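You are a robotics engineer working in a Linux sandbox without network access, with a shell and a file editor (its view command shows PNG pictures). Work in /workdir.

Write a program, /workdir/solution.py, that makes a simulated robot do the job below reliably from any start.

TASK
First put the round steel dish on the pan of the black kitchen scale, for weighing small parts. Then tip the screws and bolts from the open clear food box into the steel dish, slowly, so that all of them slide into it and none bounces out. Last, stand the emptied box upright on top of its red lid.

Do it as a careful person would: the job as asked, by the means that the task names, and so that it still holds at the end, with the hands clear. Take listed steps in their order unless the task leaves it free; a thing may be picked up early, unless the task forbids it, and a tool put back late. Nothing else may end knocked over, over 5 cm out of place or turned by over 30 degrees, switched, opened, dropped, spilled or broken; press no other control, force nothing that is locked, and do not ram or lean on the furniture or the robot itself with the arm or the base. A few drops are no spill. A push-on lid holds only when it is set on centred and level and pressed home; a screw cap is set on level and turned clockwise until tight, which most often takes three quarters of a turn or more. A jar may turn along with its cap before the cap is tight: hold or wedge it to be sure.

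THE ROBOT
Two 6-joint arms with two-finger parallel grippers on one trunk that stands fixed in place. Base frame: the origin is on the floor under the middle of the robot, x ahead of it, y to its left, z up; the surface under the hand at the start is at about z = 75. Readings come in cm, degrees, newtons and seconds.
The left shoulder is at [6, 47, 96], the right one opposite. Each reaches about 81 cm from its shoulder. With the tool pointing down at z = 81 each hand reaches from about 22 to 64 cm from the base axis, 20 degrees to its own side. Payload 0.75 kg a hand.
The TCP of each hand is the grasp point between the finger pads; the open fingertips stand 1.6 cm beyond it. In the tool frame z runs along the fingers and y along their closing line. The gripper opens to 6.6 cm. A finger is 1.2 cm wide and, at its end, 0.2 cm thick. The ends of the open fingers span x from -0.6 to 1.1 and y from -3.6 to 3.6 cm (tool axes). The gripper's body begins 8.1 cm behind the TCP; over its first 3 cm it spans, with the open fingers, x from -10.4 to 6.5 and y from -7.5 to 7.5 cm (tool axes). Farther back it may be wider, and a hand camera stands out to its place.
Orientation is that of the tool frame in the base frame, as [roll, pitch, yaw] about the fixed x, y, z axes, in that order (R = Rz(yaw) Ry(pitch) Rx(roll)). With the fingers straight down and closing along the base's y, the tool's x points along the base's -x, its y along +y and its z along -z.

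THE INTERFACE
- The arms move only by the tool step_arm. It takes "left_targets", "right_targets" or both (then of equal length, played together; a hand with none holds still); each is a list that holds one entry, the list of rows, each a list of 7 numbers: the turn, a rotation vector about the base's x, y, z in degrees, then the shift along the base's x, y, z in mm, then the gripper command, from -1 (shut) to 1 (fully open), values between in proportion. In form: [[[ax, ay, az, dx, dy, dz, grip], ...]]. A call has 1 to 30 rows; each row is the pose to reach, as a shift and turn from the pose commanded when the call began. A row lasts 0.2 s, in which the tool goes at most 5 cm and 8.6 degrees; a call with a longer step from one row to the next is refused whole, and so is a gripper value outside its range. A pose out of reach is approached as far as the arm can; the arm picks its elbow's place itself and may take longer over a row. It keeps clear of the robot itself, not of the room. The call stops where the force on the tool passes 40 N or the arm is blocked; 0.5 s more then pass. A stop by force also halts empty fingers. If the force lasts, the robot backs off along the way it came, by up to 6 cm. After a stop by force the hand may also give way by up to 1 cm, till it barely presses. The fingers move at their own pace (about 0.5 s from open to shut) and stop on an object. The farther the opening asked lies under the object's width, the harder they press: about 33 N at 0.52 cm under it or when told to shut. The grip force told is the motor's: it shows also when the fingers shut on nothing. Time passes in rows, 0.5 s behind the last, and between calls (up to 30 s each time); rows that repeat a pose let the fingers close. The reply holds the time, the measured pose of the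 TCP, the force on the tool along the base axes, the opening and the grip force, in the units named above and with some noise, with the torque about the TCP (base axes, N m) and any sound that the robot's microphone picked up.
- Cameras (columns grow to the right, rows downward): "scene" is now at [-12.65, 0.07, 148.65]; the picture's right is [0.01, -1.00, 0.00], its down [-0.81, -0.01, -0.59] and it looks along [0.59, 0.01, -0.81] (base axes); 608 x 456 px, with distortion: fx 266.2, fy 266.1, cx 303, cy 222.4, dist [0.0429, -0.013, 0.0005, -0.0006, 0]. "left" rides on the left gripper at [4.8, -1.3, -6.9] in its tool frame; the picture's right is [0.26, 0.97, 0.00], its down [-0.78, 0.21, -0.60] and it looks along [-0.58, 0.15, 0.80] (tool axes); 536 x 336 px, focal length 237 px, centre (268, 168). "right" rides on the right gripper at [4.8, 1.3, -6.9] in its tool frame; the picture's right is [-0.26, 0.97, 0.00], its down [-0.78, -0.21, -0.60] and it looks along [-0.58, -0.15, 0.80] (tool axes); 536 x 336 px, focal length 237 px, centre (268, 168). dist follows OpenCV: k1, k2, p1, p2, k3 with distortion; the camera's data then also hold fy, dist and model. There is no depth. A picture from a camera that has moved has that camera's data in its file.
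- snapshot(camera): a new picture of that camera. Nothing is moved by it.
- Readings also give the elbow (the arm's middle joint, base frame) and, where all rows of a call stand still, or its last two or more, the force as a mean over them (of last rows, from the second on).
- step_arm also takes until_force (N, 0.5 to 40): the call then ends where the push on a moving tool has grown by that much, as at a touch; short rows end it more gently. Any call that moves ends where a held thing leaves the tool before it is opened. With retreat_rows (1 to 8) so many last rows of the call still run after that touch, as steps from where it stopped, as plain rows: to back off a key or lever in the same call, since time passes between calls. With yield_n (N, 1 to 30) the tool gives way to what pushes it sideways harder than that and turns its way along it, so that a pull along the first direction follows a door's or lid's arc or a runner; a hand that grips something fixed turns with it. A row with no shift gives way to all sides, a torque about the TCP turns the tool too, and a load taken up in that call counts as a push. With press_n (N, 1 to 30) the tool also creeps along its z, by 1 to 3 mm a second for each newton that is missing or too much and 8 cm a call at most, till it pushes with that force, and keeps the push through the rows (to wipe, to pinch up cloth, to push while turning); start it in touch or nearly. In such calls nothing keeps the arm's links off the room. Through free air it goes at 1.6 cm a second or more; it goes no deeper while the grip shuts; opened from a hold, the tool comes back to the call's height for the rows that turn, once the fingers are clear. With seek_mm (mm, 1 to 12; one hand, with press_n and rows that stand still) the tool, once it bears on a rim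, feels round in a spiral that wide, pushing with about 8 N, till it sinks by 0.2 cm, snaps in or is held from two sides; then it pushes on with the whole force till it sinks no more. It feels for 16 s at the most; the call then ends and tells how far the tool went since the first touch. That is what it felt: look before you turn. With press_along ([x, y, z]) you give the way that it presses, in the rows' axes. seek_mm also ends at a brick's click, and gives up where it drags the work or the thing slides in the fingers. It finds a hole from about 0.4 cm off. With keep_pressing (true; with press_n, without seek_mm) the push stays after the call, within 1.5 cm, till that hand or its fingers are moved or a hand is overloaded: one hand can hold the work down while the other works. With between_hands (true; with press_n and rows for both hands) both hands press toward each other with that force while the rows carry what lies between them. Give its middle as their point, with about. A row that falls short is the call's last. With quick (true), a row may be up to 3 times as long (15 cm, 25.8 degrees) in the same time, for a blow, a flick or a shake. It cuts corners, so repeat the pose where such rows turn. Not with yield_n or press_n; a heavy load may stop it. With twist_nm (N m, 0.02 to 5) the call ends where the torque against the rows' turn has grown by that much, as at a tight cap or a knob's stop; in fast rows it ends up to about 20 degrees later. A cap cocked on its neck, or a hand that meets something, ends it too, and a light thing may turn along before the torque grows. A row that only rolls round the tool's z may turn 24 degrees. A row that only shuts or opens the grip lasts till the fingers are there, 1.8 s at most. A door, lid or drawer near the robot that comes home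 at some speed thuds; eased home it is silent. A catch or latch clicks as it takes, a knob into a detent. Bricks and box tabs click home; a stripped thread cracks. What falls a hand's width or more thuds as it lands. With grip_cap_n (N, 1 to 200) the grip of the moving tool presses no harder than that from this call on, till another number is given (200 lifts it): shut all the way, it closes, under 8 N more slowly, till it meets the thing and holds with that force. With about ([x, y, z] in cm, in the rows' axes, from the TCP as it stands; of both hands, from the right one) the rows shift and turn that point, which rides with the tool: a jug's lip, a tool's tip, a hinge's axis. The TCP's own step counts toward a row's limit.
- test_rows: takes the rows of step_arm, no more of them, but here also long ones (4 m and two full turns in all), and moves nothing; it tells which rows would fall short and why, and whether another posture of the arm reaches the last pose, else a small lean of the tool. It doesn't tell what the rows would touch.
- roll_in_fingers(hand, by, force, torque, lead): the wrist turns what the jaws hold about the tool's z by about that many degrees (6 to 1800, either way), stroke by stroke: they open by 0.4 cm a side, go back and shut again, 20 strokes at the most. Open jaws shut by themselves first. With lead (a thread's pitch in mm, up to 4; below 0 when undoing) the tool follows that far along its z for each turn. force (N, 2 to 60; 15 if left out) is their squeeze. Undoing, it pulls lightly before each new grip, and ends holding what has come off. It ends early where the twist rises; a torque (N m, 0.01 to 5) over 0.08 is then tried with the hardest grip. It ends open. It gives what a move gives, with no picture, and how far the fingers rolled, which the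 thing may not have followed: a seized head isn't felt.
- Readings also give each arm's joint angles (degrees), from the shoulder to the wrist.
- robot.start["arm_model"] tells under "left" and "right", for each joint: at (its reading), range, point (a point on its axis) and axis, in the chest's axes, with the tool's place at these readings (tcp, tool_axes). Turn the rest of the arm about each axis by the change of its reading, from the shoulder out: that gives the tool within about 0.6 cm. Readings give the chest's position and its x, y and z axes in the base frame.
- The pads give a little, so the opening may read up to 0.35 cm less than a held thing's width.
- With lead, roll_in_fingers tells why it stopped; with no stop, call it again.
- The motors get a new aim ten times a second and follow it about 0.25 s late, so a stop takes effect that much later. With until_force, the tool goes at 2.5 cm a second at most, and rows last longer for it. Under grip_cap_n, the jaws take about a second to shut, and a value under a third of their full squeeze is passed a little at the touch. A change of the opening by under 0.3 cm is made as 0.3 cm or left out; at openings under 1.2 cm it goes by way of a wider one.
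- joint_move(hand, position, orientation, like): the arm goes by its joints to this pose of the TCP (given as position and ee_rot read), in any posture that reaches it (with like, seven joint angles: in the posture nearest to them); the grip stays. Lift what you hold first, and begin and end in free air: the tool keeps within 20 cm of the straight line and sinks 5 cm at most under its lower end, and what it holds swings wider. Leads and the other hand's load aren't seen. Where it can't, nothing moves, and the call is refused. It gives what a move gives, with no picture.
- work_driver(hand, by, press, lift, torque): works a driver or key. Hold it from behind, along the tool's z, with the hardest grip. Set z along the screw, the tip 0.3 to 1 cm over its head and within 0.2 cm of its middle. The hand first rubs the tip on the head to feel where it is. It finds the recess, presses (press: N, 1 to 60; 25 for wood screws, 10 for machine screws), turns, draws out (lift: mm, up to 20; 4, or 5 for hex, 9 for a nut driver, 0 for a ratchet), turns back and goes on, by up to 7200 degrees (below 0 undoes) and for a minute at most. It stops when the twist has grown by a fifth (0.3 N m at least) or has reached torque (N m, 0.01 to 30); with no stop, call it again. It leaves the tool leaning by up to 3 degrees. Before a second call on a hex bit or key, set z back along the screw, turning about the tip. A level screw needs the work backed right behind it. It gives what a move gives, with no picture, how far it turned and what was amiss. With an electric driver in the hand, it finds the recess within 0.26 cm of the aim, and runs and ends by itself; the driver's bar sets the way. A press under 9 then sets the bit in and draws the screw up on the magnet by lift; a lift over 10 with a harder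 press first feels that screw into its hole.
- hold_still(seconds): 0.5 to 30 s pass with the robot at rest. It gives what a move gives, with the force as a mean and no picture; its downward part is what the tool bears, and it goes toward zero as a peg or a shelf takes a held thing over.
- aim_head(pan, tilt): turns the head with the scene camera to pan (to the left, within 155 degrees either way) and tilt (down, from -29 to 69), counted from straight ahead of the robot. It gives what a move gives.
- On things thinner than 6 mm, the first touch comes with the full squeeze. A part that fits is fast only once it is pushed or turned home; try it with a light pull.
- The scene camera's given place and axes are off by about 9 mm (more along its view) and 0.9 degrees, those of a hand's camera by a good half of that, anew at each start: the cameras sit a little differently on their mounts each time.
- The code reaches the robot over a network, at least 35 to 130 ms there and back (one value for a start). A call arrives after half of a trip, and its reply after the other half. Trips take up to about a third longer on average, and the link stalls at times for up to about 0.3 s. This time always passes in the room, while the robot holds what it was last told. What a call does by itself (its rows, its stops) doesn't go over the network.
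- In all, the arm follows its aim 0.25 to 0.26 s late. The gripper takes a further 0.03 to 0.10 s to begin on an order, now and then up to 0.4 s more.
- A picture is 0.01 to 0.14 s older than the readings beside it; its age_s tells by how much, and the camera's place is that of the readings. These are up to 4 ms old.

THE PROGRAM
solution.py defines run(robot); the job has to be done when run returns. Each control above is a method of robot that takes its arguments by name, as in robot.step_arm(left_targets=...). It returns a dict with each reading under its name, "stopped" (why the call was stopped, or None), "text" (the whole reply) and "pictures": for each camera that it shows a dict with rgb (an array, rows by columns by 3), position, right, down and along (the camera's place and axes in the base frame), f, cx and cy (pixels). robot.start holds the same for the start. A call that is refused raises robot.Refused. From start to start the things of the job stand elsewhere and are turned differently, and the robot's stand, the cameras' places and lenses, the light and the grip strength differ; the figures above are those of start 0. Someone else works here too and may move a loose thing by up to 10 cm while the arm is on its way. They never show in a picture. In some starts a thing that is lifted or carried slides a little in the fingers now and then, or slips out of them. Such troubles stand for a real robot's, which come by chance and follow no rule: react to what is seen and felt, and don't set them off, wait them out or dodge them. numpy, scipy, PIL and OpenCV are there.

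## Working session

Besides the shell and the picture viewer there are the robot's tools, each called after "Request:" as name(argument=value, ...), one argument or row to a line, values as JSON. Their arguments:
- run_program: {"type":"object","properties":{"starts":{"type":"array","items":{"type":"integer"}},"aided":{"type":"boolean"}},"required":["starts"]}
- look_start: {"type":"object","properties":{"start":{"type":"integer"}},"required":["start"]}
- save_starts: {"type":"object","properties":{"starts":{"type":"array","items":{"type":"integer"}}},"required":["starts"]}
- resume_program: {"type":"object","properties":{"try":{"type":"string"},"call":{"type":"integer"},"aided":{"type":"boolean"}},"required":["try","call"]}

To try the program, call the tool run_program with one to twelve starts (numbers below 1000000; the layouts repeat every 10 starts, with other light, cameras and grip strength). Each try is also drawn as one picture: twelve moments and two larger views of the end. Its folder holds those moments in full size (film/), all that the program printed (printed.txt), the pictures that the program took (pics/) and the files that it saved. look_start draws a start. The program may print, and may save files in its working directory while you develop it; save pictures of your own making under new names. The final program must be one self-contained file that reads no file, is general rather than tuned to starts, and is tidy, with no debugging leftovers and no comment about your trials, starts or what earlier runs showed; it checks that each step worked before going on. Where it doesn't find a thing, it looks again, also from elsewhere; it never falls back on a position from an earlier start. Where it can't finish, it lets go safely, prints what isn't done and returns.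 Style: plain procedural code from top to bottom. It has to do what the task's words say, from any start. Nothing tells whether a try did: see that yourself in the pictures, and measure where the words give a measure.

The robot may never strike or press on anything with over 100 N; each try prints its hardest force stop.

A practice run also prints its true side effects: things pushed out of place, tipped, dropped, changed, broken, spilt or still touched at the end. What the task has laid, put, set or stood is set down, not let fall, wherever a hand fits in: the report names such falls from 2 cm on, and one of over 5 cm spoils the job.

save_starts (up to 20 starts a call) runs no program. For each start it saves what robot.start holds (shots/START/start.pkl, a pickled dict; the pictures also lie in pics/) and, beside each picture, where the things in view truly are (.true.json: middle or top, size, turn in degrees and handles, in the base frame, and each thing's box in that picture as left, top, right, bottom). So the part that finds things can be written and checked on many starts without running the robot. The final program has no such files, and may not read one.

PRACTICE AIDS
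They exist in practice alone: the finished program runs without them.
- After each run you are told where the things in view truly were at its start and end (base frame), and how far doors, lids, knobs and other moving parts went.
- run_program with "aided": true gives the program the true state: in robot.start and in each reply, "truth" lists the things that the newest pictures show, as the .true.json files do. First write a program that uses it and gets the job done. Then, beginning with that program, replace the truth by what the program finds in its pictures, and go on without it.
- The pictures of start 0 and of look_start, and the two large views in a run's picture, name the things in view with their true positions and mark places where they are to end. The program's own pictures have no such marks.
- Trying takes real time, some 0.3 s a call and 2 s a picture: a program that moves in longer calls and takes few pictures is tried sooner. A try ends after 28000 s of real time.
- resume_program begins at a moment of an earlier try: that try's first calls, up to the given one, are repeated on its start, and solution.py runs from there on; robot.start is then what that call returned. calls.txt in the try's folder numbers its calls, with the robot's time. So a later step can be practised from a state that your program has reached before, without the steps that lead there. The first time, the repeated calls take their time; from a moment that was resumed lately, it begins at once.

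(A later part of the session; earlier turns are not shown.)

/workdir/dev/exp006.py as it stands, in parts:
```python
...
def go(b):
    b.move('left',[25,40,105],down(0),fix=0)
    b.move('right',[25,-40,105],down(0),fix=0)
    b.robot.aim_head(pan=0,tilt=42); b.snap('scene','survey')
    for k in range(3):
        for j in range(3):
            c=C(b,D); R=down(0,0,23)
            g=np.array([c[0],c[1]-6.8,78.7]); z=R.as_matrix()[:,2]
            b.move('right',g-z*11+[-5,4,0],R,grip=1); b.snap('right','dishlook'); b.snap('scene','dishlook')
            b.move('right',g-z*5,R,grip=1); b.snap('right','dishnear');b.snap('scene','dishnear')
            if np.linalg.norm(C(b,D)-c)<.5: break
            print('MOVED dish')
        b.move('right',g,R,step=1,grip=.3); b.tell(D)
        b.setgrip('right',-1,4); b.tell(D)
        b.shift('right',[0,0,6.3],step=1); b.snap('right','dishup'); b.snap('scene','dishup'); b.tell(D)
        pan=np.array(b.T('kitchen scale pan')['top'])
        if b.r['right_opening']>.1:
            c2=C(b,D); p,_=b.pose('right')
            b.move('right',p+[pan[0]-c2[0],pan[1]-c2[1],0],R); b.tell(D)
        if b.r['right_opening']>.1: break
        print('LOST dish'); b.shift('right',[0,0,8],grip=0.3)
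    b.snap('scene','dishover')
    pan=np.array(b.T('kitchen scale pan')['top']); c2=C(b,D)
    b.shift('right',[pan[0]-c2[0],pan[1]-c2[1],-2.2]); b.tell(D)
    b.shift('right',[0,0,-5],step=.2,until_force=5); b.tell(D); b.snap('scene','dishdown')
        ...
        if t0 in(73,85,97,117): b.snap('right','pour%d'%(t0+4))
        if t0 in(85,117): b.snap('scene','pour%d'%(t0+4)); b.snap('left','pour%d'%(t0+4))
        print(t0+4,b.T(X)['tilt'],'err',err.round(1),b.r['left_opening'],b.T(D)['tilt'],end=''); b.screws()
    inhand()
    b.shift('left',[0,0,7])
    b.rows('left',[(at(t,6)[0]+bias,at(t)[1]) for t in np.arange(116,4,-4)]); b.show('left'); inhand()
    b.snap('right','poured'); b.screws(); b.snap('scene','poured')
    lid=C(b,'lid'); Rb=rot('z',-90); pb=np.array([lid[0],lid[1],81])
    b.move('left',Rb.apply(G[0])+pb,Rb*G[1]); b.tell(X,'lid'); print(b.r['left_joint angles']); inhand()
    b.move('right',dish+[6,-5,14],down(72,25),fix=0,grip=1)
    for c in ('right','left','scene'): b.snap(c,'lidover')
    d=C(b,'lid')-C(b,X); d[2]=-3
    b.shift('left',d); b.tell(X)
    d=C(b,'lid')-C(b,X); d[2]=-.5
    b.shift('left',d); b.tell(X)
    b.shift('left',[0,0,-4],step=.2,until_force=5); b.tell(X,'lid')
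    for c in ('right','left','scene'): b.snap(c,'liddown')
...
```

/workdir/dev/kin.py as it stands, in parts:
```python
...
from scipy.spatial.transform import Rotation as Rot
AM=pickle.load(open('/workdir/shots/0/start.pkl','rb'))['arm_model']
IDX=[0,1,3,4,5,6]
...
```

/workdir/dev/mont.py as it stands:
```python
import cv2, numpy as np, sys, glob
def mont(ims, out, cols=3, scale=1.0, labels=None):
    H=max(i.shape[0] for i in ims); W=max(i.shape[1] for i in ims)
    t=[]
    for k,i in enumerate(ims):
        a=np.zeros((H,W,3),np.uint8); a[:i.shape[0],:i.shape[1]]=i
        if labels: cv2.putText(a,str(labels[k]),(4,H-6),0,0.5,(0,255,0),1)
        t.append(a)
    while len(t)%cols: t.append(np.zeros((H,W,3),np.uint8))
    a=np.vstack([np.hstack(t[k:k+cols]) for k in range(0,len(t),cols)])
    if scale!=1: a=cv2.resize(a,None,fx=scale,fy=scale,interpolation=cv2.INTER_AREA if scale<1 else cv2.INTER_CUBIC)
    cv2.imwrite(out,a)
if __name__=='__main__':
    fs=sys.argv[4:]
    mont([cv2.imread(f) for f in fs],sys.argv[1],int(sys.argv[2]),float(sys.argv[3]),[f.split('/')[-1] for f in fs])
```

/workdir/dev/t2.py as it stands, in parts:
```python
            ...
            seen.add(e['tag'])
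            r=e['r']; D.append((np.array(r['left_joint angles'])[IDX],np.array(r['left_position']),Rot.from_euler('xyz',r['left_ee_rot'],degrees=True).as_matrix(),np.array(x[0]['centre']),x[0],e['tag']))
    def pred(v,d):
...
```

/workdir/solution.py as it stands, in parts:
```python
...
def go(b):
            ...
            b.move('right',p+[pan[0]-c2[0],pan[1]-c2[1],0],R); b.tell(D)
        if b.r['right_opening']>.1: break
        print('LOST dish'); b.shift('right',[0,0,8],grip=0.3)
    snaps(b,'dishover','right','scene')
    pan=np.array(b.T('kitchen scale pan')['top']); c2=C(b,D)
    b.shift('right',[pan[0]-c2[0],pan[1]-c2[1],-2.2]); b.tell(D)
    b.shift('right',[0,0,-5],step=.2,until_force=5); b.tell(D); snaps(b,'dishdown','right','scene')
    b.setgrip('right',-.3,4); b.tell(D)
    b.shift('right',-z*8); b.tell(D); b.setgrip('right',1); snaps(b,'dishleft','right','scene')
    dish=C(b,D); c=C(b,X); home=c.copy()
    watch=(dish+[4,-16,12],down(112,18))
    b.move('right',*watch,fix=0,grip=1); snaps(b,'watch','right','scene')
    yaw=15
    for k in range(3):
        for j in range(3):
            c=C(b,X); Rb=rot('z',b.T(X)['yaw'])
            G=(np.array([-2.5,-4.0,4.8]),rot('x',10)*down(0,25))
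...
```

View /workdir/m.png

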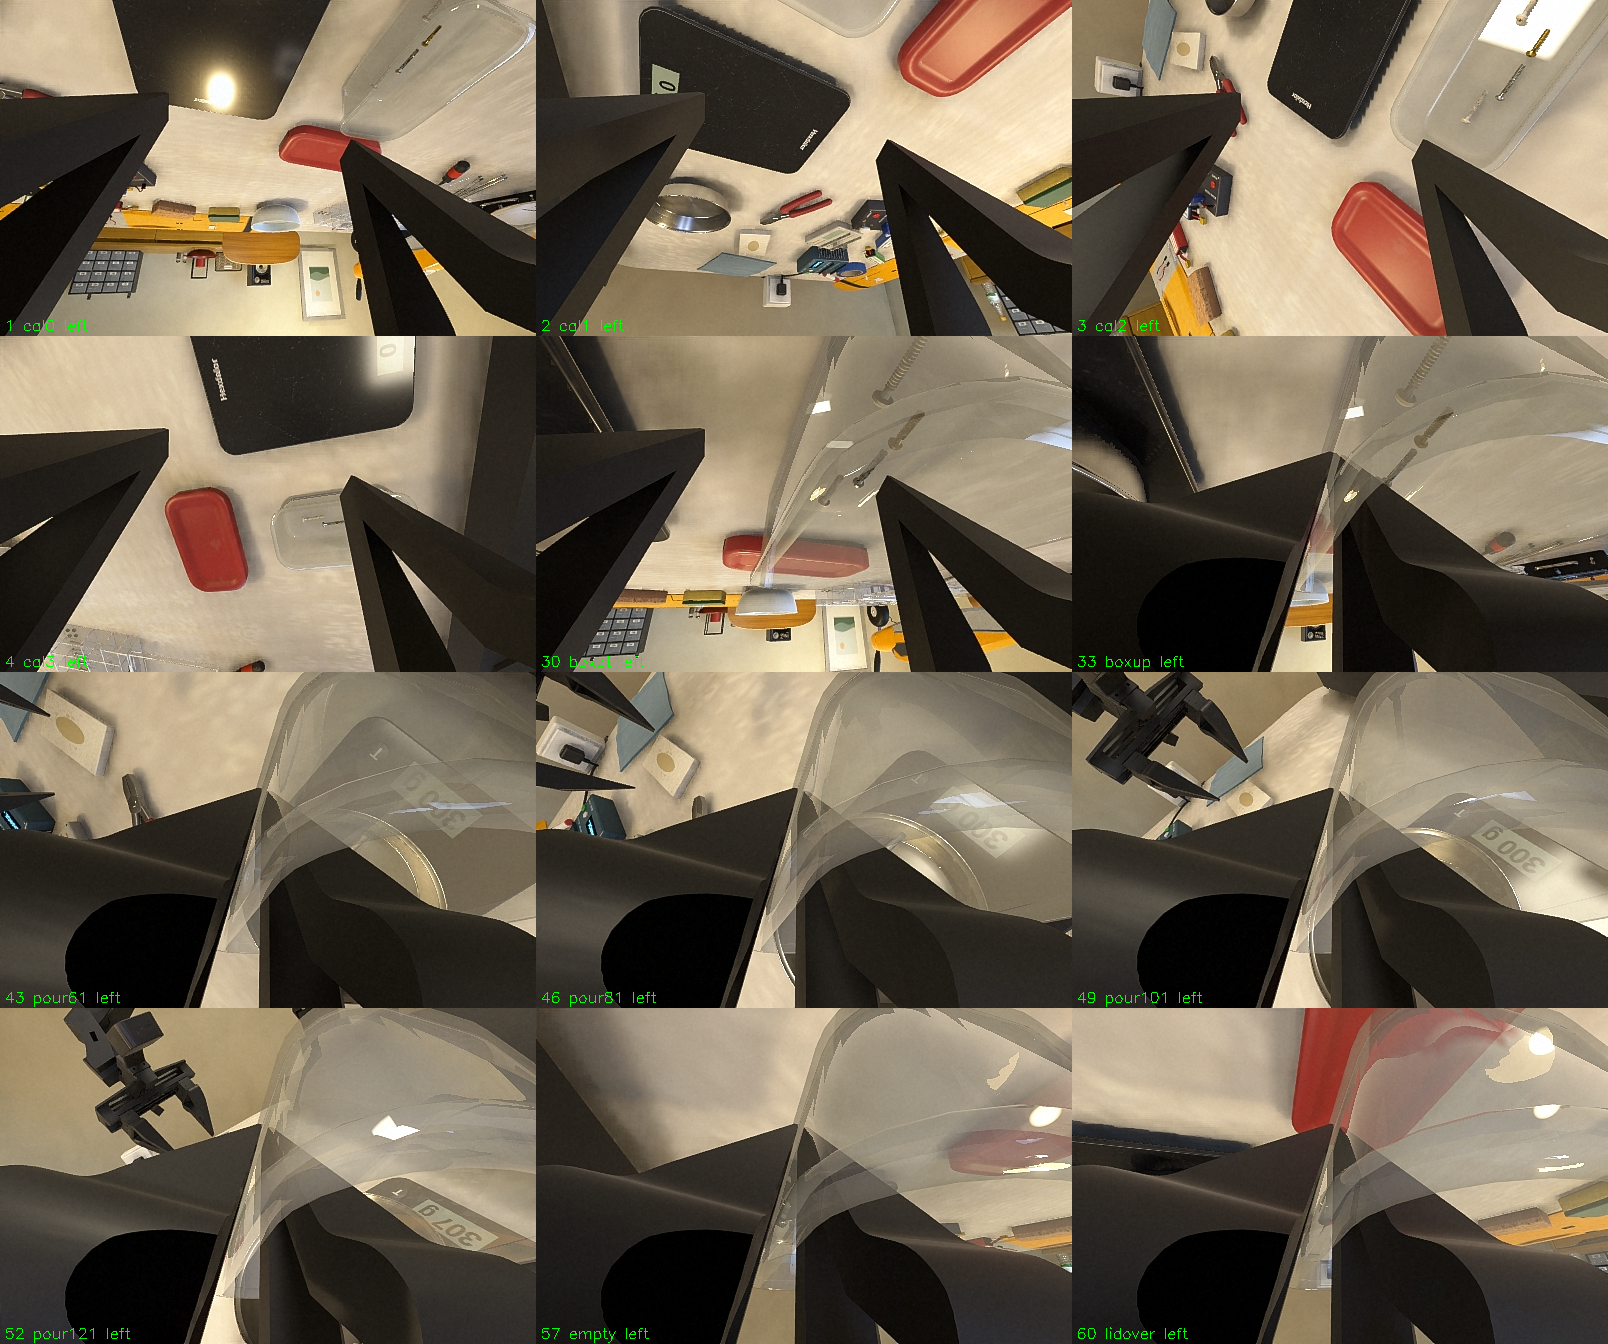

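```bash
cd /workdir; cat > dev/see.py <<'E'
import cv2
import numpy as np
from scipy.ndimage import map_coordinates
from scipy.spatial.transform import Rotation

TABLE = 75.0
SHAPES = {
    'scale': dict(core=(9.5, 7.0), rings=[(1.5, 0.25), (1.5, 1.8)], rims=[]),
    'lid': dict(core=(5.8, 2.2), rings=[(2.7, -0.85), (2.7, 0.5), (2.3, 0.85)], rims=[]),
    'dish': dict(core=(0.0, 0.0), rings=[(5.9, 0.6), (7.4, 4.1)], rims=[1]),
    'box': dict(core=(5.5, 1.9), rings=[(1.0, 0.0), (1.5, 0.6), (2.6, 5.9)], rims=[2]),
}
PARTS = ['left arm', 'right arm', 'left', 'right', 'scene', *SHAPES]
SLOT = {name: slice(6 * i, 6 * i + 6) for i, name in enumerate(PARTS)}
JOINTS = [0, 1, 3, 4, 5, 6]
BINS = 12

def pose(position=(0, 0, 0), rotation=np.eye(3)):
    T = np.eye(4); T[:3, :3] = rotation; T[:3, 3] = position
    return T

def twist(v):
    v = np.asarray(v, float)
    T = np.zeros(v.shape[:-1] + (4, 4))
    T[..., :3, :3] = Rotation.from_rotvec(v[..., 3:], degrees=True).as_matrix()
    T[..., :3, 3] = v[..., :3]; T[..., 3, 3] = 1
    return T

def untwist(T):
    return np.r_[T[:3, 3], Rotation.from_matrix(T[:3, :3]).as_rotvec(degrees=True)]
inv = np.linalg.inv

def new_world(start):
    sigma = np.r_[[2, 1.5, 1.5, 4, 2, 2] * 2, [.35, .35, .35, .4, .4, .4] * 2, [.5, .5, .8, .7, .7, .7], [1e-3] * 24]
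    return dict(x=np.zeros(len(sigma)), P=np.diag(sigma ** 2), things={}, model=start['arm_model'], reading=start, rng=np.random.default_rng(0))

def arm_error(w, x, hand):
    """The true hand pose is this transform times the read one."""
    r, model = w['reading'], w['model'][hand]
    chest = pose(r['chest position'], np.transpose(r['chest axes']))
    turn = np.subtract(r[hand + '_joint angles'], model['at'])[JOINTS]
    axes, points = np.array(model['axis'])[JOINTS], np.array(model['point'])[JOINTS]
    chains = []
    for angles in (turn + x[SLOT[hand + ' arm']], turn):
        T = chest
        for R, p in zip(Rotation.from_rotvec(axes * angles[:, None], degrees=True).as_matrix(), points):
            T = T @ pose(p - R @ p, R)
        chains.append(T)
    return chains[0] @ inv(chains[1])

def read_pose(w, hand):
    r = w['reading']
    return pose(r[hand + '_position'], Rotation.from_euler('xyz', r[hand + '_ee_rot'], degrees=True).as_matrix())

def hand_pose(w, hand, x=None):
    return arm_error(w, w['x'] if x is None else x, hand) @ read_pose(w, hand)

def thing_pose(w, name, x=None):
    x = w['x'] if x is None else x
    hand, T = w['things'][name]
    if hand:
        return hand_pose(w, hand, x) @ twist(x[SLOT[name]]) @ T
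    return T @ twist(x[SLOT[name]])

def camera_pose(w, view, x=None):
    x = w['x'] if x is None else x
    cam = view['camera']
    T = view['pose'] @ twist(x[SLOT[cam]])
    return T if cam == 'scene' else arm_error(w, x, cam) @ T

def put(w, name, T, sigma, hand=None):
    s = SLOT[name]
    w['things'][name] = (hand, inv(hand_pose(w, hand)) @ T if hand else T)
    w['x'][s] = 0; w['P'][s] = 0; w['P'][:, s] = 0
    loosen(w, name, sigma)

def loosen(w, name, sigma):
    w['P'][SLOT[name], SLOT[name]] += np.diag(np.square(sigma))

def stations(name, n):
    (a, b), r = SHAPES[name]['core'], max(r for r, _ in SHAPES[name]['rings'])
    angle = np.radians(np.concatenate([np.linspace(0, 90, 10) + 90 * k for k in range(4)] + [[360]]))
    corner = np.repeat([(a, b), (-a, b), (-a, -b), (a, -b), (a, b)], 10, axis=0)[:41]
    edge = corner + r * np.c_[np.cos(angle), np.sin(angle)]
    length = np.r_[0, np.cumsum(np.linalg.norm(np.diff(edge, axis=0), axis=1))]
    at = (np.arange(n) + .5) / n * length[-1]
    cx, cy, angle = (np.interp(at, length, v) for v in (*corner.T, angle))
    return np.c_[cx, cy, np.zeros(n)], np.c_[np.cos(angle), np.sin(angle), np.zeros(n)]

def surface(name, n):
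    """Ring points, their tangents, the normals of the faces under and over them, and which are always edges."""
    core, out = stations(name, n)
    rings, up = np.array(SHAPES[name]['rings']), np.array([0, 0, 1.0])
    points = np.concatenate([core + r * out + z * up for r, z in rings])
    steps = np.vstack([(1, 0), np.diff(rings, axis=0), (-1, 0)])
    faces = np.concatenate([dz * out - dr * up for dr, dz in steps])
    rim = np.repeat([k in SHAPES[name]['rims'] for k in range(len(rings))], n)
    return points, np.tile(np.cross(up, out), (len(rings), 1)), faces[:-n], faces[n:], rim

def project(view, T, points):
    c = points @ np.swapaxes(T[..., :3, :3], -1, -2) + T[..., None, :3, 3]
    depth = np.maximum(c[..., 2], 1e-3)
    x, y = np.clip(c[..., 0] / depth, -1.6, 1.6), np.clip(c[..., 1] / depth, -1.6, 1.6)
    k1, k2, p1, p2, k3 = view.get('dist', np.zeros(5))
    if k1 or k2:
        r2 = x * x + y * y; s = 1 + r2 * (k1 + r2 * (k2 + r2 * k3))
        x, y = x * s + 2 * p1 * x * y + p2 * (r2 + 2 * x * x), y * s + p1 * (r2 + 2 * y * y) + 2 * p2 * x * y
    return np.stack([view['f'] * x + view['cx'], view.get('fy', view['f']) * y + view['cy']], -1)

def outline(view, name, T, n):
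    points, tangents, under, over, rim = surface(name, n)
    eye = inv(T)[..., :3, 3]
    facing = [eye @ f.T > (f * points).sum(1) for f in (under, over)]
    uv = project(view, T, points)
    along = project(view, T, points + .05 * tangents) - uv
    size = np.array(view['free'].shape[::-1])
    pixel = np.clip(np.rint(uv), 0, size - 1).astype(int)
    shown = ((facing[0] != facing[1]) | rim) & view['free'][pixel[..., 1], pixel[..., 0]]
    return points, uv, pixel, np.arctan2(along[..., 0], -along[..., 1]), shown

def make_view(w, camera, picture):
    view = dict(picture, camera=camera)
    axes = np.transpose([picture['right'], picture['down'], picture['along']])
    view['pose'] = pose(picture['position'], Rotation.from_matrix(axes).as_matrix())
    r, g, b = np.log(cv2.GaussianBlur(picture['rgb'].astype(np.float32), (0, 0), .9) + 30).transpose(2, 0, 1)
    colour = np.dstack([(r + g + b) / 3, r - g, (r + g) / 2 - b])
    view['gx'], view['gy'] = (cv2.Sobel(colour, cv2.CV_32F, *d, scale=1 / 8) for d in ((1, 0), (0, 1)))
    free = np.zeros(r.shape, np.uint8); free[4:-4, 4:-4] = 1
    if camera != 'scene' and w['reading'][camera + '_opening'] > 5:
        for finger in FINGERS:
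            finger = np.array(finger)
            if camera == 'right': finger[:, 0] = r.shape[1] - finger[:, 0]
            cv2.fillPoly(free, [finger], 0)
    view['free'] = free > 0
    floor = 2.0 * np.median(np.sqrt((view['gx'] ** 2 + view['gy'] ** 2).sum(2))) + .002
    view['floor'] = floor
    maps = []
    for a in np.arange(BINS) * np.pi / BINS:
        d = np.cos(a) * view['gx'] + np.sin(a) * view['gy']
        maps.append(np.sqrt((d * d).sum(2)))
    maps = np.array(maps)
    e = np.maximum(maps - 1.5 * np.roll(maps, BINS // 2, 0), 0)
    e = e / (e + floor) * free
    view['edges'] = [np.array([cv2.GaussianBlur(cv2.dilate(m, np.ones((k, k), np.uint8)), (0, 0), s) for m in e]) for k, s in ((5, 3), (3, 1.5), (1, .6))]
    return view
FINGERS = [[(0, 80), (192, 78), (198, 125), (85, 336), (0, 336)], [(335, 150), (352, 122), (536, 250), (536, 336), (372, 336)]]

def support(view, name, T, level, n=40):
    _, _, pixel, angle, shown = outline(view, name, T, n)
    e = view['edges'][level][np.rint(angle * BINS / np.pi).astype(int) % BINS, pixel[..., 1], pixel[..., 0]]
    return ((e - .2) * shown).sum(-1) / n

def relative(w, view, name, x):
    return inv(camera_pose(w, view, x)) @ thing_pose(w, name, x)

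def sensitivity(w, view, name, x):
    T = relative(w, view, name, x); back = inv(T)
    J = np.zeros((6, len(x)))
    parts = {view['camera'], view['camera'] + ' arm', name, str(w['things'][name][0]) + ' arm'} & set(PARTS)
    for part in parts:
        for i in range(SLOT[part].start, SLOT[part].stop):
            d = np.zeros(len(x)); d[i] = .01
            J[:, i] = untwist(back @ relative(w, view, name, x + d)) / .01
    return T, J

def search(w, view, names, count=1500):
    lin = [(name, *sensitivity(w, view, name, w['x'])) for name in names]
    L = np.linalg.cholesky(w['P'] + 1e-9 * np.eye(len(w['x'])))
    _, s, V = np.linalg.svd(np.vstack([J * np.c_[[1, 1, 1, .15, .15, .15]] for _, _, J in lin]) @ L, full_matrices=False)
    modes = L @ V.T
    finest = np.minimum(1, .04 / s)
    z = np.vstack([np.zeros(len(s)), w['rng'].normal(size=(2 * count, len(s))) * 1.3])
    steps = 9
    for k in range(steps):
        dx = z @ modes.T
        score = sum(support(view, name, T @ twist(dx @ J.T), min(k // 3, 2)) for name, T, J in lin) - .004 * (z * z).sum(1)
        best = z[np.argsort(-score)[:max(8, 60 >> k // 2)]]
        spread = .35 * finest ** ((k + 1) / steps)
        z = np.vstack([best, np.repeat(best, count // 2 // len(best), 0)])
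        z[len(best):] += w['rng'].normal(size=z[len(best):].shape) * spread
    return w['x'] + modes @ best[0]

def edge_offsets(view, uv, angle, reach):
    normal = np.c_[np.cos(angle), np.sin(angle)]
    t = np.arange(-reach, reach + .01, .25)
    line = (uv[:, None] + t[:, None] * normal[:, None]).astype(np.float32)
    gx, gy = (cv2.remap(view[g], line, None, cv2.INTER_CUBIC) for g in ('gx', 'gy'))
    c, s = normal.T[:, :, None, None]
    across, along = np.linalg.norm(c * gx + s * gy, axis=2), np.linalg.norm(c * gy - s * gx, axis=2)
    peak = np.zeros(across.shape, bool)
    peak[:, 1:-1] = (across[:, 1:-1] >= across[:, :-2]) & (across[:, 1:-1] > across[:, 2:])
    e = np.maximum(across - 1.5 * along, 0); e = e / (e + view['floor']) * peak
    pick = np.argmax(e * np.exp(-.5 * (t / reach) ** 2), 1)
    return normal, t[pick], e[np.arange(len(uv)), pick]

def refine(w, view, names, x, n=120):
    prior = inv(w['P'] + 1e-9 * np.eye(len(x)))
    quality = {}
    for reach in (4, 3, 2.5, 2.5):
        H, g = prior.copy(), prior @ (w['x'] - x)
        for name in names:
            T, J = sensitivity(w, view, name, x)
            points, uv, _, angle, shown = outline(view, name, T, n)
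            quality[name] = (0, 0)
            if shown.sum() < 10: continue
            normal, offset, strength = edge_offsets(view, uv[shown], angle[shown], reach)
            moved = project(view, T @ twist(.01 * np.eye(6)), points[shown])
            A = ((moved - uv[shown]) * normal).sum(2).T / .01 @ J
            weight = strength * (strength > .25) / (1 + (offset / (.4 * reach)) ** 2) / NOISE ** 2
            H += A.T @ (A * weight[:, None]); g += A.T @ (weight * offset)
            quality[name] = (np.mean((strength > .3) & (abs(offset) < 1.5)), shown.sum() / n)
            view['fit ' + name] = (np.nonzero(shown)[0], normal, uv[shown] + offset[:, None] * normal, weight)
        x = x + np.linalg.solve(H, g)
    return x, inv(H), quality
NOISE = 1.0
E
cat > dev/off.py <<'E'
import sys,pickle,time,cv2,numpy as np
sys.path.insert(0,'/workdir/dev')
import see
from see import *
from mont import mont
np.set_printoptions(precision=2,suppress=True,linewidth=170)
NAME={'scale':'kitchen scale','lid':'lid','dish':'steel parts dish','box':'food box'}
def load(run):
    return pickle.load(open(f'/workdir/runs/{run}/start.pkl','rb')),pickle.load(open(f'/workdir/runs/{run}/log.pkl','rb'))
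def truth(e,name):
    t=e['truth']['things'] if isinstance(e['truth'],dict) else e['truth']
    t=[x for x in t if x['name']==NAME.get(name,name)]
    return t[0] if t else None
HALF={'scale':.9,'lid':0,'dish':2.1,'box':3.05}
def centre(w,name): return (thing_pose(w,name)@[0,0,HALF[name],1])[:3]
def true_pose(e,name):
    t=truth(e,name)
    if name=='scale' and t is None: t=dict(centre=np.array(truth(e,'kitchen scale pan')['top'])-[1.8,0,.9],yaw=-90)
    yaw={'scale':t['yaw']+90,'dish':0}.get(name,t['yaw'])
    return twist([*np.array(t['centre'])-[0,0,HALF[name]],0,0,yaw])
def overlay(w,view,names,s=1,x=None):
    im=view['rgb'][...,::-1].copy()
    if s!=1: im=cv2.resize(im,None,fx=s,fy=s,interpolation=cv2.INTER_CUBIC)
    for name in names:
        _,uv,_,_,shown=outline(view,name,relative(w,view,name,w['x'] if x is None else x),120)
        for k,u in zip(np.nonzero(shown)[0],uv[shown]):
            cv2.circle(im,tuple(np.rint(((u+.5)*s-.5)*16).astype(int)),12,[(0,255,0),(255,0,255),(0,0,255),(255,255,0),(255,0,0)][k//120],-1,cv2.LINE_AA,4)
    return im
def observe(w,e,names,**kw):
    w['reading']=e['r']; view=make_view(w,e['cam'],e['pic'])
    x=search(w,view,names,**kw); w['x'],w['P'],q=refine(w,view,names,x)
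    return view,q
E
cat > dev/t4.py <<'E'
from off import *
st,L=load(sys.argv[1]); w=new_world(st); ims=[]
put(w,'scale',true_pose(L[0],'scale'),[.05,.05,.03,.1,.1,.3])
put(w,'lid',true_pose(L[0],'lid'),[.05,.05,.05,2,2,.4])
put(w,'dish',true_pose(L[0],'dish'),[.05,.05,.03,.1,.1,.01])
put(w,'box',true_pose(L[0],'box'),[.05,.05,.03,.1,.1,.3])
for e in L[:8]:
    t=time.time(); view,q=observe(w,e,list(SHAPES)); print(e['tag'],e['cam'],{k:np.round(v,2) for k,v in q.items()},round(time.time()-t,2),view['floor'])
    ims.append(overlay(w,view,SHAPES,1.5) if e['cam']!='scene' else overlay(w,view,SHAPES,3)[500:1004,550:1354])
print(w['x'].reshape(-1,6))
mont([ims[i] for i in (0,1,2,3,4,5)],'/workdir/m.png',2)
E
cd dev; python3 t4.py 007_start15
```

```text
survey scene {'scale': array([0.84, 1.  ]), 'lid': array([1., 1.]), 'dish': array([0.89, 1.22]), 'box': array([0.79, 1.45])} 0.6 0.02541484
cal0 left {'scale': array([0.96, 0.45]), 'lid': array([0.99, 0.6 ]), 'dish': array([0, 0]), 'box': array([0.69, 1.06])} 0.45 0.025652196
cal1 left {'scale': array([0.94, 0.72]), 'lid': array([0.98, 0.53]), 'dish': array([0.88, 0.68]), 'box': array([1. , 0.2])} 0.47 0.025374549
cal2 left {'scale': array([0.89, 0.59]), 'lid': array([0.99, 0.59]), 'dish': array([0.98, 0.33]), 'box': array([0.96, 0.45])} 0.44 0.021220764
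cal3 left {'scale': array([0.77, 0.55]), 'lid': array([1.  , 0.88]), 'dish': array([0, 0]), 'box': array([0.58, 0.71])} 0.46 0.023951584
cal0 right {'scale': array([0.96, 0.79]), 'lid': array([0.98, 1.  ]), 'dish': array([1.  , 0.23]), 'box': array([0.84, 0.92])} 0.44 0.022790713
cal1 right {'scale': array([0.9 , 0.75]), 'lid': array([1.  , 0.21]), 'dish': array([0.94, 0.3 ]), 'box': array([0.58, 0.8 ])} 0.45 0.02011089
cal2 right {'scale': array([0.98, 0.52]), 'lid': array([0, 0]), 'dish': array([0.72, 0.65]), 'box': array([0.86, 0.63])} 0.43 0.02321776
[[ 0.3   0.09 -0.24 -0.17  0.32  4.22]
 [-0.28  0.44 -0.51  1.06  0.67 -0.89]
 [ 0.33  0.07  0.94  0.03 -0.03 -0.37]
 [-0.05  0.17  0.16 -0.13  0.08 -0.  ]
 [-0.8  -0.24 -2.    0.35  0.34  0.06]
 [-0.02 -0.01 -0.15 -0.12  0.05 -0.12]
 [-0.07  0.05  0.08 -0.68  2.97 -0.16]
 [-0.01 -0.06  0.08  0.1  -0.01  0.  ]
 [ 0.03 -0.13  0.08  0.03 -0.02  0.35]]
```

View /workdir/m.png

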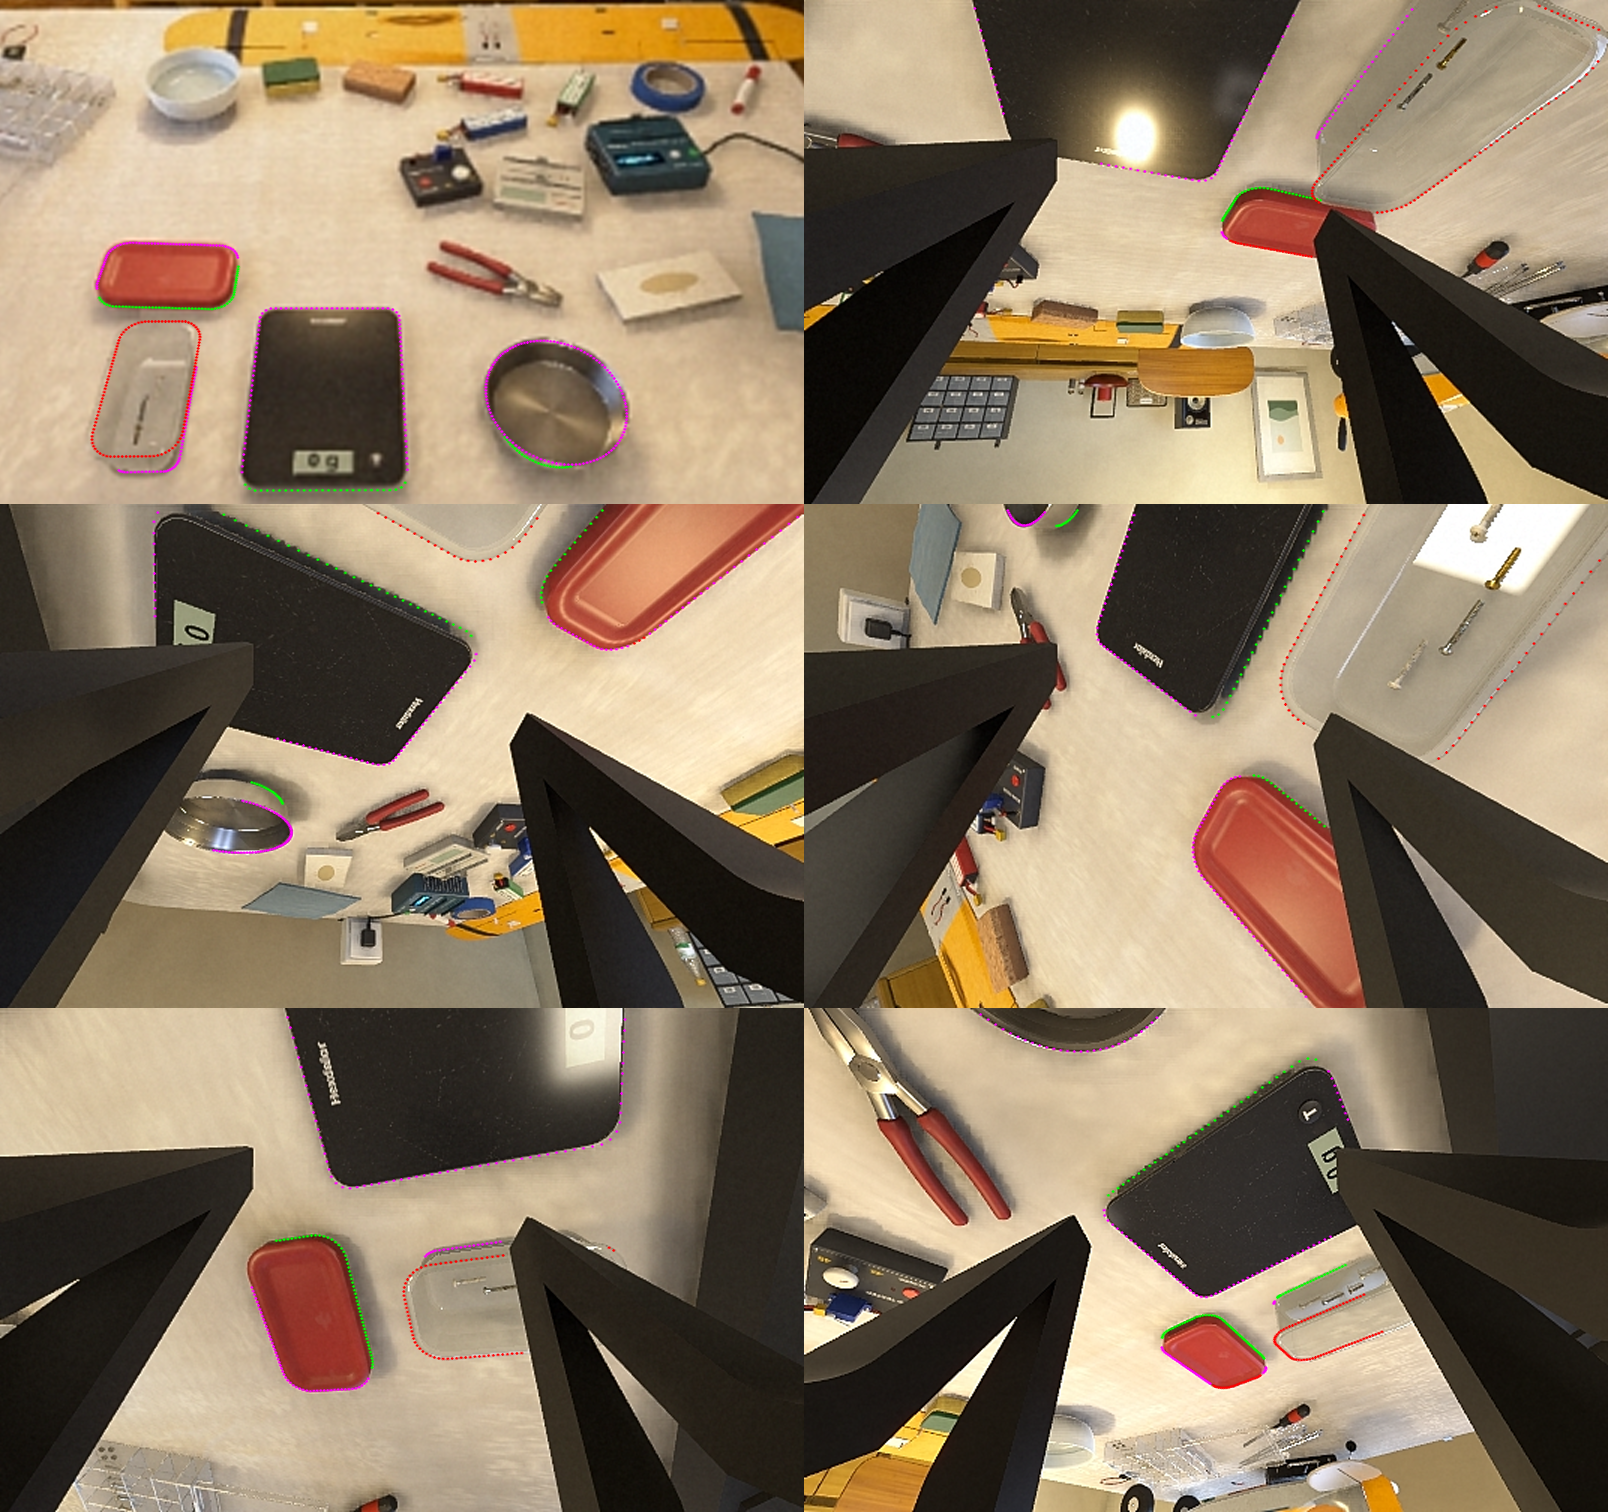

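```bash
cd /workdir/dev; cat > shapefit.py <<'E'
from off import *
import copy,os
runs=sys.argv[1:]
if os.path.exists('shapes.pkl'): SHAPES.update(pickle.load(open('shapes.pkl','rb')))
def getp(n): return np.r_[SHAPES[n]['core'],np.ravel(SHAPES[n]['rings'])]
def setp(n,p): SHAPES[n]['core']=tuple(p[:2]); SHAPES[n]['rings']=[tuple(r) for r in p[2:].reshape(-1,2)]
off={};k=0
for n in SHAPES: off[n]=slice(k,k+len(getp(n))); k+=len(getp(n))
NS=k
Hs=np.zeros((NS,NS)); gs=np.zeros(NS); store=[]; res={}
for run in runs:
    st,L=load(run); w=new_world(st)
    put(w,'scale',true_pose(L[0],'scale'),[.03,.03,.001,.05,.05,.1])
    put(w,'lid',true_pose(L[0],'lid')@twist([0,0,0,0,3,0]),[.04,.04,.04,1,1,.3])
    put(w,'dish',true_pose(L[0],'dish'),[.04,.04,.001,.1,.1,.01])
    put(w,'box',true_pose(L[0],'box'),[.03,.03,.001,.1,.1,.2])
    P0=w['P'].copy(); seq=[]
    for e in L:
        if e['tag'] in ('survey','cal0','cal1','cal2','cal3','dishlook','dishnear','dishat','boxlook','boxnear','boxat','watch','dishleft') and (e['cam']!='scene' or e['tag']=='survey'):
            names=['scale','lid','box']
            t=truth(e,'dish')
            if t and np.allclose(t['centre'],truth(L[0],'dish')['centre'],atol=.11): names.append('dish')
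            t=truth(e,'box')
            if t and not np.allclose(t['centre'],truth(L[0],'box')['centre'],atol=.11): names.remove('box')
            if e['tag'].startswith('dish') and 'dish' not in names: continue
            view,q=observe(w,e,names,count=600); view.pop('edges'); seq.append((e,view,names))
    x=w['x'].copy(); N=len(x)+3; f=np.zeros(3)
    for it in range(3):
        H=np.zeros((N+NS,N+NS)); g=np.zeros(N+NS)
        H[:N-3,:N-3]=inv(P0+1e-10*np.eye(N-3)); g[:N-3]=-H[:N-3,:N-3]@x
        H[N-3:N,N-3:N]=np.eye(3)/1**2; g[N-3:N]=-f
        for e,view,names in seq:
            w['reading']=e['r']; ci=['left','right','scene'].index(e['cam'])
            v=dict(view); v['f']=view['f']*(1+f[ci]/100); v['fy']=view.get('fy',view['f'])*(1+f[ci]/100)
            for n in names:
                T,J=sensitivity(w,v,n,x); pts,uv,_,ang,sh=outline(v,n,T,120)
                if sh.sum()<10: continue
                reach=4 if e['cam']!='scene' else 2.5
                nor,o,s=edge_offsets(v,uv[sh],ang[sh],reach)
                A=np.zeros((sh.sum(),N+NS))
                A[:,:N-3]=((project(v,T@twist(.01*np.eye(6)),pts[sh])-uv[sh])*nor).sum(2).T/.01@J
                A[:,N-3+ci]=((uv[sh]-[v['cx'],v['cy']])*nor).sum(1)/100
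                p=getp(n)
                for i in range(len(p)):
                    p2=p.copy(); p2[i]+=.002; setp(n,p2)
                    A[:,N+off[n].start+i]=((project(v,T,surface(n,120)[0][sh])-uv[sh])*nor).sum(1)/.002
                setp(n,p)
                wt=s*(s>.25)/(1+(o/1.2)**2)*(.3 if e['cam']=='scene' else 1)
                H+=A.T@(A*wt[:,None]); g+=A.T@(wt*o)
                if it==2:
                    for k in set(np.nonzero(sh)[0]//120):
                        m=(np.nonzero(sh)[0]//120==k); res.setdefault((n,int(k),e['cam']=='scene'),[]).append(np.c_[o[m],s[m]])
        d=np.linalg.solve(H[:N,:N],g[:N]); x+=d[:-3]; f+=d[-3:]
    K=H[N:,:N]@inv(H[:N,:N]); Hs+=H[N:,N:]-K@H[:N,N:]; gs+=g[N:]-K@g[:N]
    print(run,'f%',f,'L',x[:6],x[12:18],'scene',x[24:30],'lid',x[SLOT['lid']][2:5])
pr=np.full(NS,1/.1**2); pr[off['dish'].start:off['dish'].start+2]=1e9
d=np.linalg.solve(Hs+np.diag(pr),gs)
for n in SHAPES: setp(n,getp(n)+1.5*d[off[n]]); print(n,getp(n),'step',d[off[n]])
for k in sorted(res):
    r=np.vstack(res[k]); print(k,len(r),'found %.2f'%np.mean(r[:,1]>.3),'med %.2f mad %.2f'%(np.median(r[r[:,1]>.3,0]),np.median(abs(r[r[:,1]>.3,0]))),end=' | ')
pickle.dump(SHAPES,open('shapes.pkl','wb'))
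E
rm -f shapes.pkl; R="007_start10 007_start13 007_start15 007_start16 007_start12 007_start14"; for i in 1 2 3; do python3 shapefit.py $R > /tmp/sf$i.txt; grep step /tmp/sf$i.txt; done; cat /tmp/sf3.txt
```

```text
scale [9.24 6.69 1.83 0.02 1.66 1.66] step [-0.17 -0.21  0.22 -0.15  0.1  -0.09]
lid [ 5.35  1.79  2.98 -0.8   2.96  0.74  2.77  0.86] step [-0.3  -0.28  0.19  0.03  0.17  0.16  0.31  0.  ]
dish [-0.    0.    6.01  0.83  7.37  4.06] step [-0.    0.    0.08  0.15 -0.02 -0.02]
box [5.53 1.88 1.49 0.22 1.54 0.59 2.63 5.92] step [ 0.02 -0.01  0.32  0.15  0.03 -0.01  0.02  0.01]
scale [ 9.08  6.54  1.99 -0.04  1.81  1.72] step [-0.11 -0.1   0.1  -0.04  0.11  0.04]
lid [ 5.39  1.76  3.05 -0.76  3.01  0.7   2.77  0.84] step [ 0.03 -0.02  0.04  0.03  0.03 -0.03 -0.   -0.01]
dish [-0.    0.    6.02  0.84  7.37  4.15] step [-0.    0.    0.01  0.01 -0.    0.06]
box [5.42 1.78 1.7  0.42 1.68 0.56 2.73 6.05] step [-0.07 -0.07  0.14  0.13  0.09 -0.02  0.07  0.09]
scale [ 8.99  6.46  2.06 -0.1   1.9   1.71] step [-0.06 -0.05  0.05 -0.04  0.05 -0.01]
lid [ 5.39  1.77  3.03 -0.74  3.    0.72  2.78  0.86] step [-0.    0.   -0.01  0.02 -0.    0.01  0.01  0.01]
dish [-0.    0.    6.07  0.9   7.36  4.17] step [-0.    0.    0.03  0.04 -0.01  0.01]
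box [5.29 1.67 1.9  0.51 1.88 0.73 2.85 6.07] step [-0.08 -0.07  0.13  0.06  0.13  0.11  0.08  0.01]
007_start10 f% [-0.03  0.98 -0.53] L [ 0.83  0.1  -0.31 -2.52  0.27 -2.2 ] [ 0.5  -0.26 -0.78  0.29  0.63  0.47] scene [-0.34  0.42 -0.48 -1.31 -0.5  -0.61] lid [-0.06  0.14 -0.22]
007_start13 f% [-0.81 -0.09 -1.06] L [-0.72 -0.26  0.39  2.22 -0.46  1.19] [ 0.2  -0.11 -0.78 -0.31  0.   -0.11] scene [ 0.04  0.22 -0.91 -0.41  0.16 -0.16] lid [0.04 0.42 0.68]
007_start15 f% [-0.18 -0.23 -0.67] L [ 0.25  0.1  -0.19 -0.17  0.23  3.93] [ 0.3   0.02  0.98 -0.01  0.06 -0.23] scene [-0.3  -0.17 -0.57  0.32  0.08  0.3 ] lid [0.04 0.76 0.61]
007_start16 f% [-0.25  0.45 -0.42] L [ 1.12  0.19 -0.22 -2.33 -0.75 -1.18] [ 0.17  0.49 -0.25  0.17  0.31  0.3 ] scene [-0.49 -0.48 -0.42 -0.25  0.72 -0.89] lid [-0.04 -0.31  0.05]
007_start12 f% [ 0.18 -0.22 -0.03] L [-0.14 -0.12 -0.58 -0.67  1.61  1.73] [-0.3  -0.03  0.07  0.38 -0.29 -0.44] scene [ 0.27  0.14  0.05  0.41  0.44 -0.17] lid [0.04 0.54 0.04]
007_start14 f% [ 0.05 -1.11  0.44] L [ 0.89  0.4  -0.82 -2.03  1.08  3.36] [ 0.12 -0.04  0.53 -0.3  -0.07 -0.09] scene [-0.5  -0.33  0.42  0.23 -0.11  0.49] lid [0.06 0.56 0.44]
scale [ 8.99  6.46  2.06 -0.1   1.9   1.71] step [-0.06 -0.05  0.05 -0.04  0.05 -0.01]
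lid [ 5.39  1.77  3.03 -0.74  3.    0.72  2.78  0.86] step [-0.    0.   -0.01  0.02 -0.    0.01  0.01  0.01]
dish [-0.    0.    6.07  0.9   7.36  4.17] step [-0.    0.    0.03  0.04 -0.01  0.01]
box [5.29 1.67 1.9  0.51 1.88 0.73 2.85 6.07] step [-0.08 -0.07  0.13  0.06  0.13  0.11  0.08  0.01]
('box', 0, False) 2297 found 0.91 med 0.25 mad 1.00 | ('box', 0, True) 370 found 0.98 med 0.50 mad 0.50 | ('box', 1, False) 618 found 0.92 med 0.50 mad 0.75 | ('box', 1, True) 100 found 0.96 med 0.50 mad 0.50 | ('box', 2, False) 5183 found 0.91 med 0.00 mad 0.75 | ('box', 2, True) 720 found 0.77 med -0.12 mad 0.50 | ('dish', 0, False) 336 found 0.97 med 0.00 mad 0.25 | ('dish', 0, True) 179 found 0.89 med -1.00 mad 1.12 | ('dish', 1, False) 2383 found 0.96 med 0.00 mad 0.50 | ('dish', 1, True) 720 found 0.88 med 0.00 mad 0.25 | ('lid', 0, False) 2237 found 0.94 med 0.00 mad 0.25 | ('lid', 0, True) 352 found 1.00 med -0.50 mad 0.50 | ('lid', 1, False) 1848 found 0.98 med 0.00 mad 0.25 | ('lid', 1, True) 368 found 1.00 med -0.25 mad 0.25 | ('lid', 2, False) 1028 found 0.96 med 0.00 mad 0.25 | ('scale', 0, False) 1376 found 0.96 med 0.00 mad 0.75 | ('scale', 0, True) 359 found 0.81 med 0.00 mad 0.25 | ('scale', 1, False) 2538 found 0.97 med 0.00 mad 0.25 | ('scale', 1, True) 361 found 0.99 med 0.00 mad 0.25 | 
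```

```bash
cd /workdir/dev; python3 - <<'E'
import re
s=open('see.py').read()
old=s[s.index("    r, g, b = np.log("):s.index("    free = np.zeros")]
new='''    r, g, b = cv2.GaussianBlur(picture['rgb'].astype(np.float32), (0, 0), .9).transpose(2, 0, 1)
    colour = np.dstack([(r + g + b) / 3, r - g, (r + g) / 2 - b])
    light = cv2.GaussianBlur(colour[..., 0], (0, 0), 8)[..., None] + 60
    view['gx'], view['gy'] = (cv2.Sobel(colour, cv2.CV_32F, *d, scale=1 / 8) / light for d in ((1, 0), (0, 1)))
'''
open('see.py','w').write(s.replace(old,new))
E
cat > t5.py <<'E'
from off import *
SHAPES.update(pickle.load(open('shapes.pkl','rb')))
st,L=load(sys.argv[1]); w=new_world(st); ims=[]
put(w,'scale',true_pose(L[0],'scale'),[.05,.05,.03,.1,.1,.3])
put(w,'lid',true_pose(L[0],'lid')@twist([0,0,0,0,3.3,0]),[.05,.05,.05,1,1,.4])
put(w,'dish',true_pose(L[0],'dish'),[.05,.05,.03,.1,.1,.01])
put(w,'box',true_pose(L[0],'box'),[.05,.05,.03,.1,.1,.3])
for e in L[:8]: view,q=observe(w,e,['scale','lid','dish'])
for e in L:
    if (e['tag'],e['cam']) in (('boxlook','left'),('boxnear','left'),('watch','right'),('cal3','left')):
        view,q=observe(w,e,['scale','lid'])
        u,v=project(view,relative(w,view,'box',w['x']),np.array([[0,0,3.]]))[0]
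        h={'boxlook':100,'boxnear':140,'watch':60,'cal3':70}[e['tag']]; s=400/h
        for nm in ([],['box']):
            im=cv2.copyMakeBorder(overlay(w,view,nm,s),400,400,400,400,0)
            ims.append(im[int(v*s)+100:int(v*s)+700,int(u*s):int(u*s)+800])
mont(ims[2:],'/workdir/m.png',2)
E
python3 t5.py 007_start13
```

```text
(no output)
```

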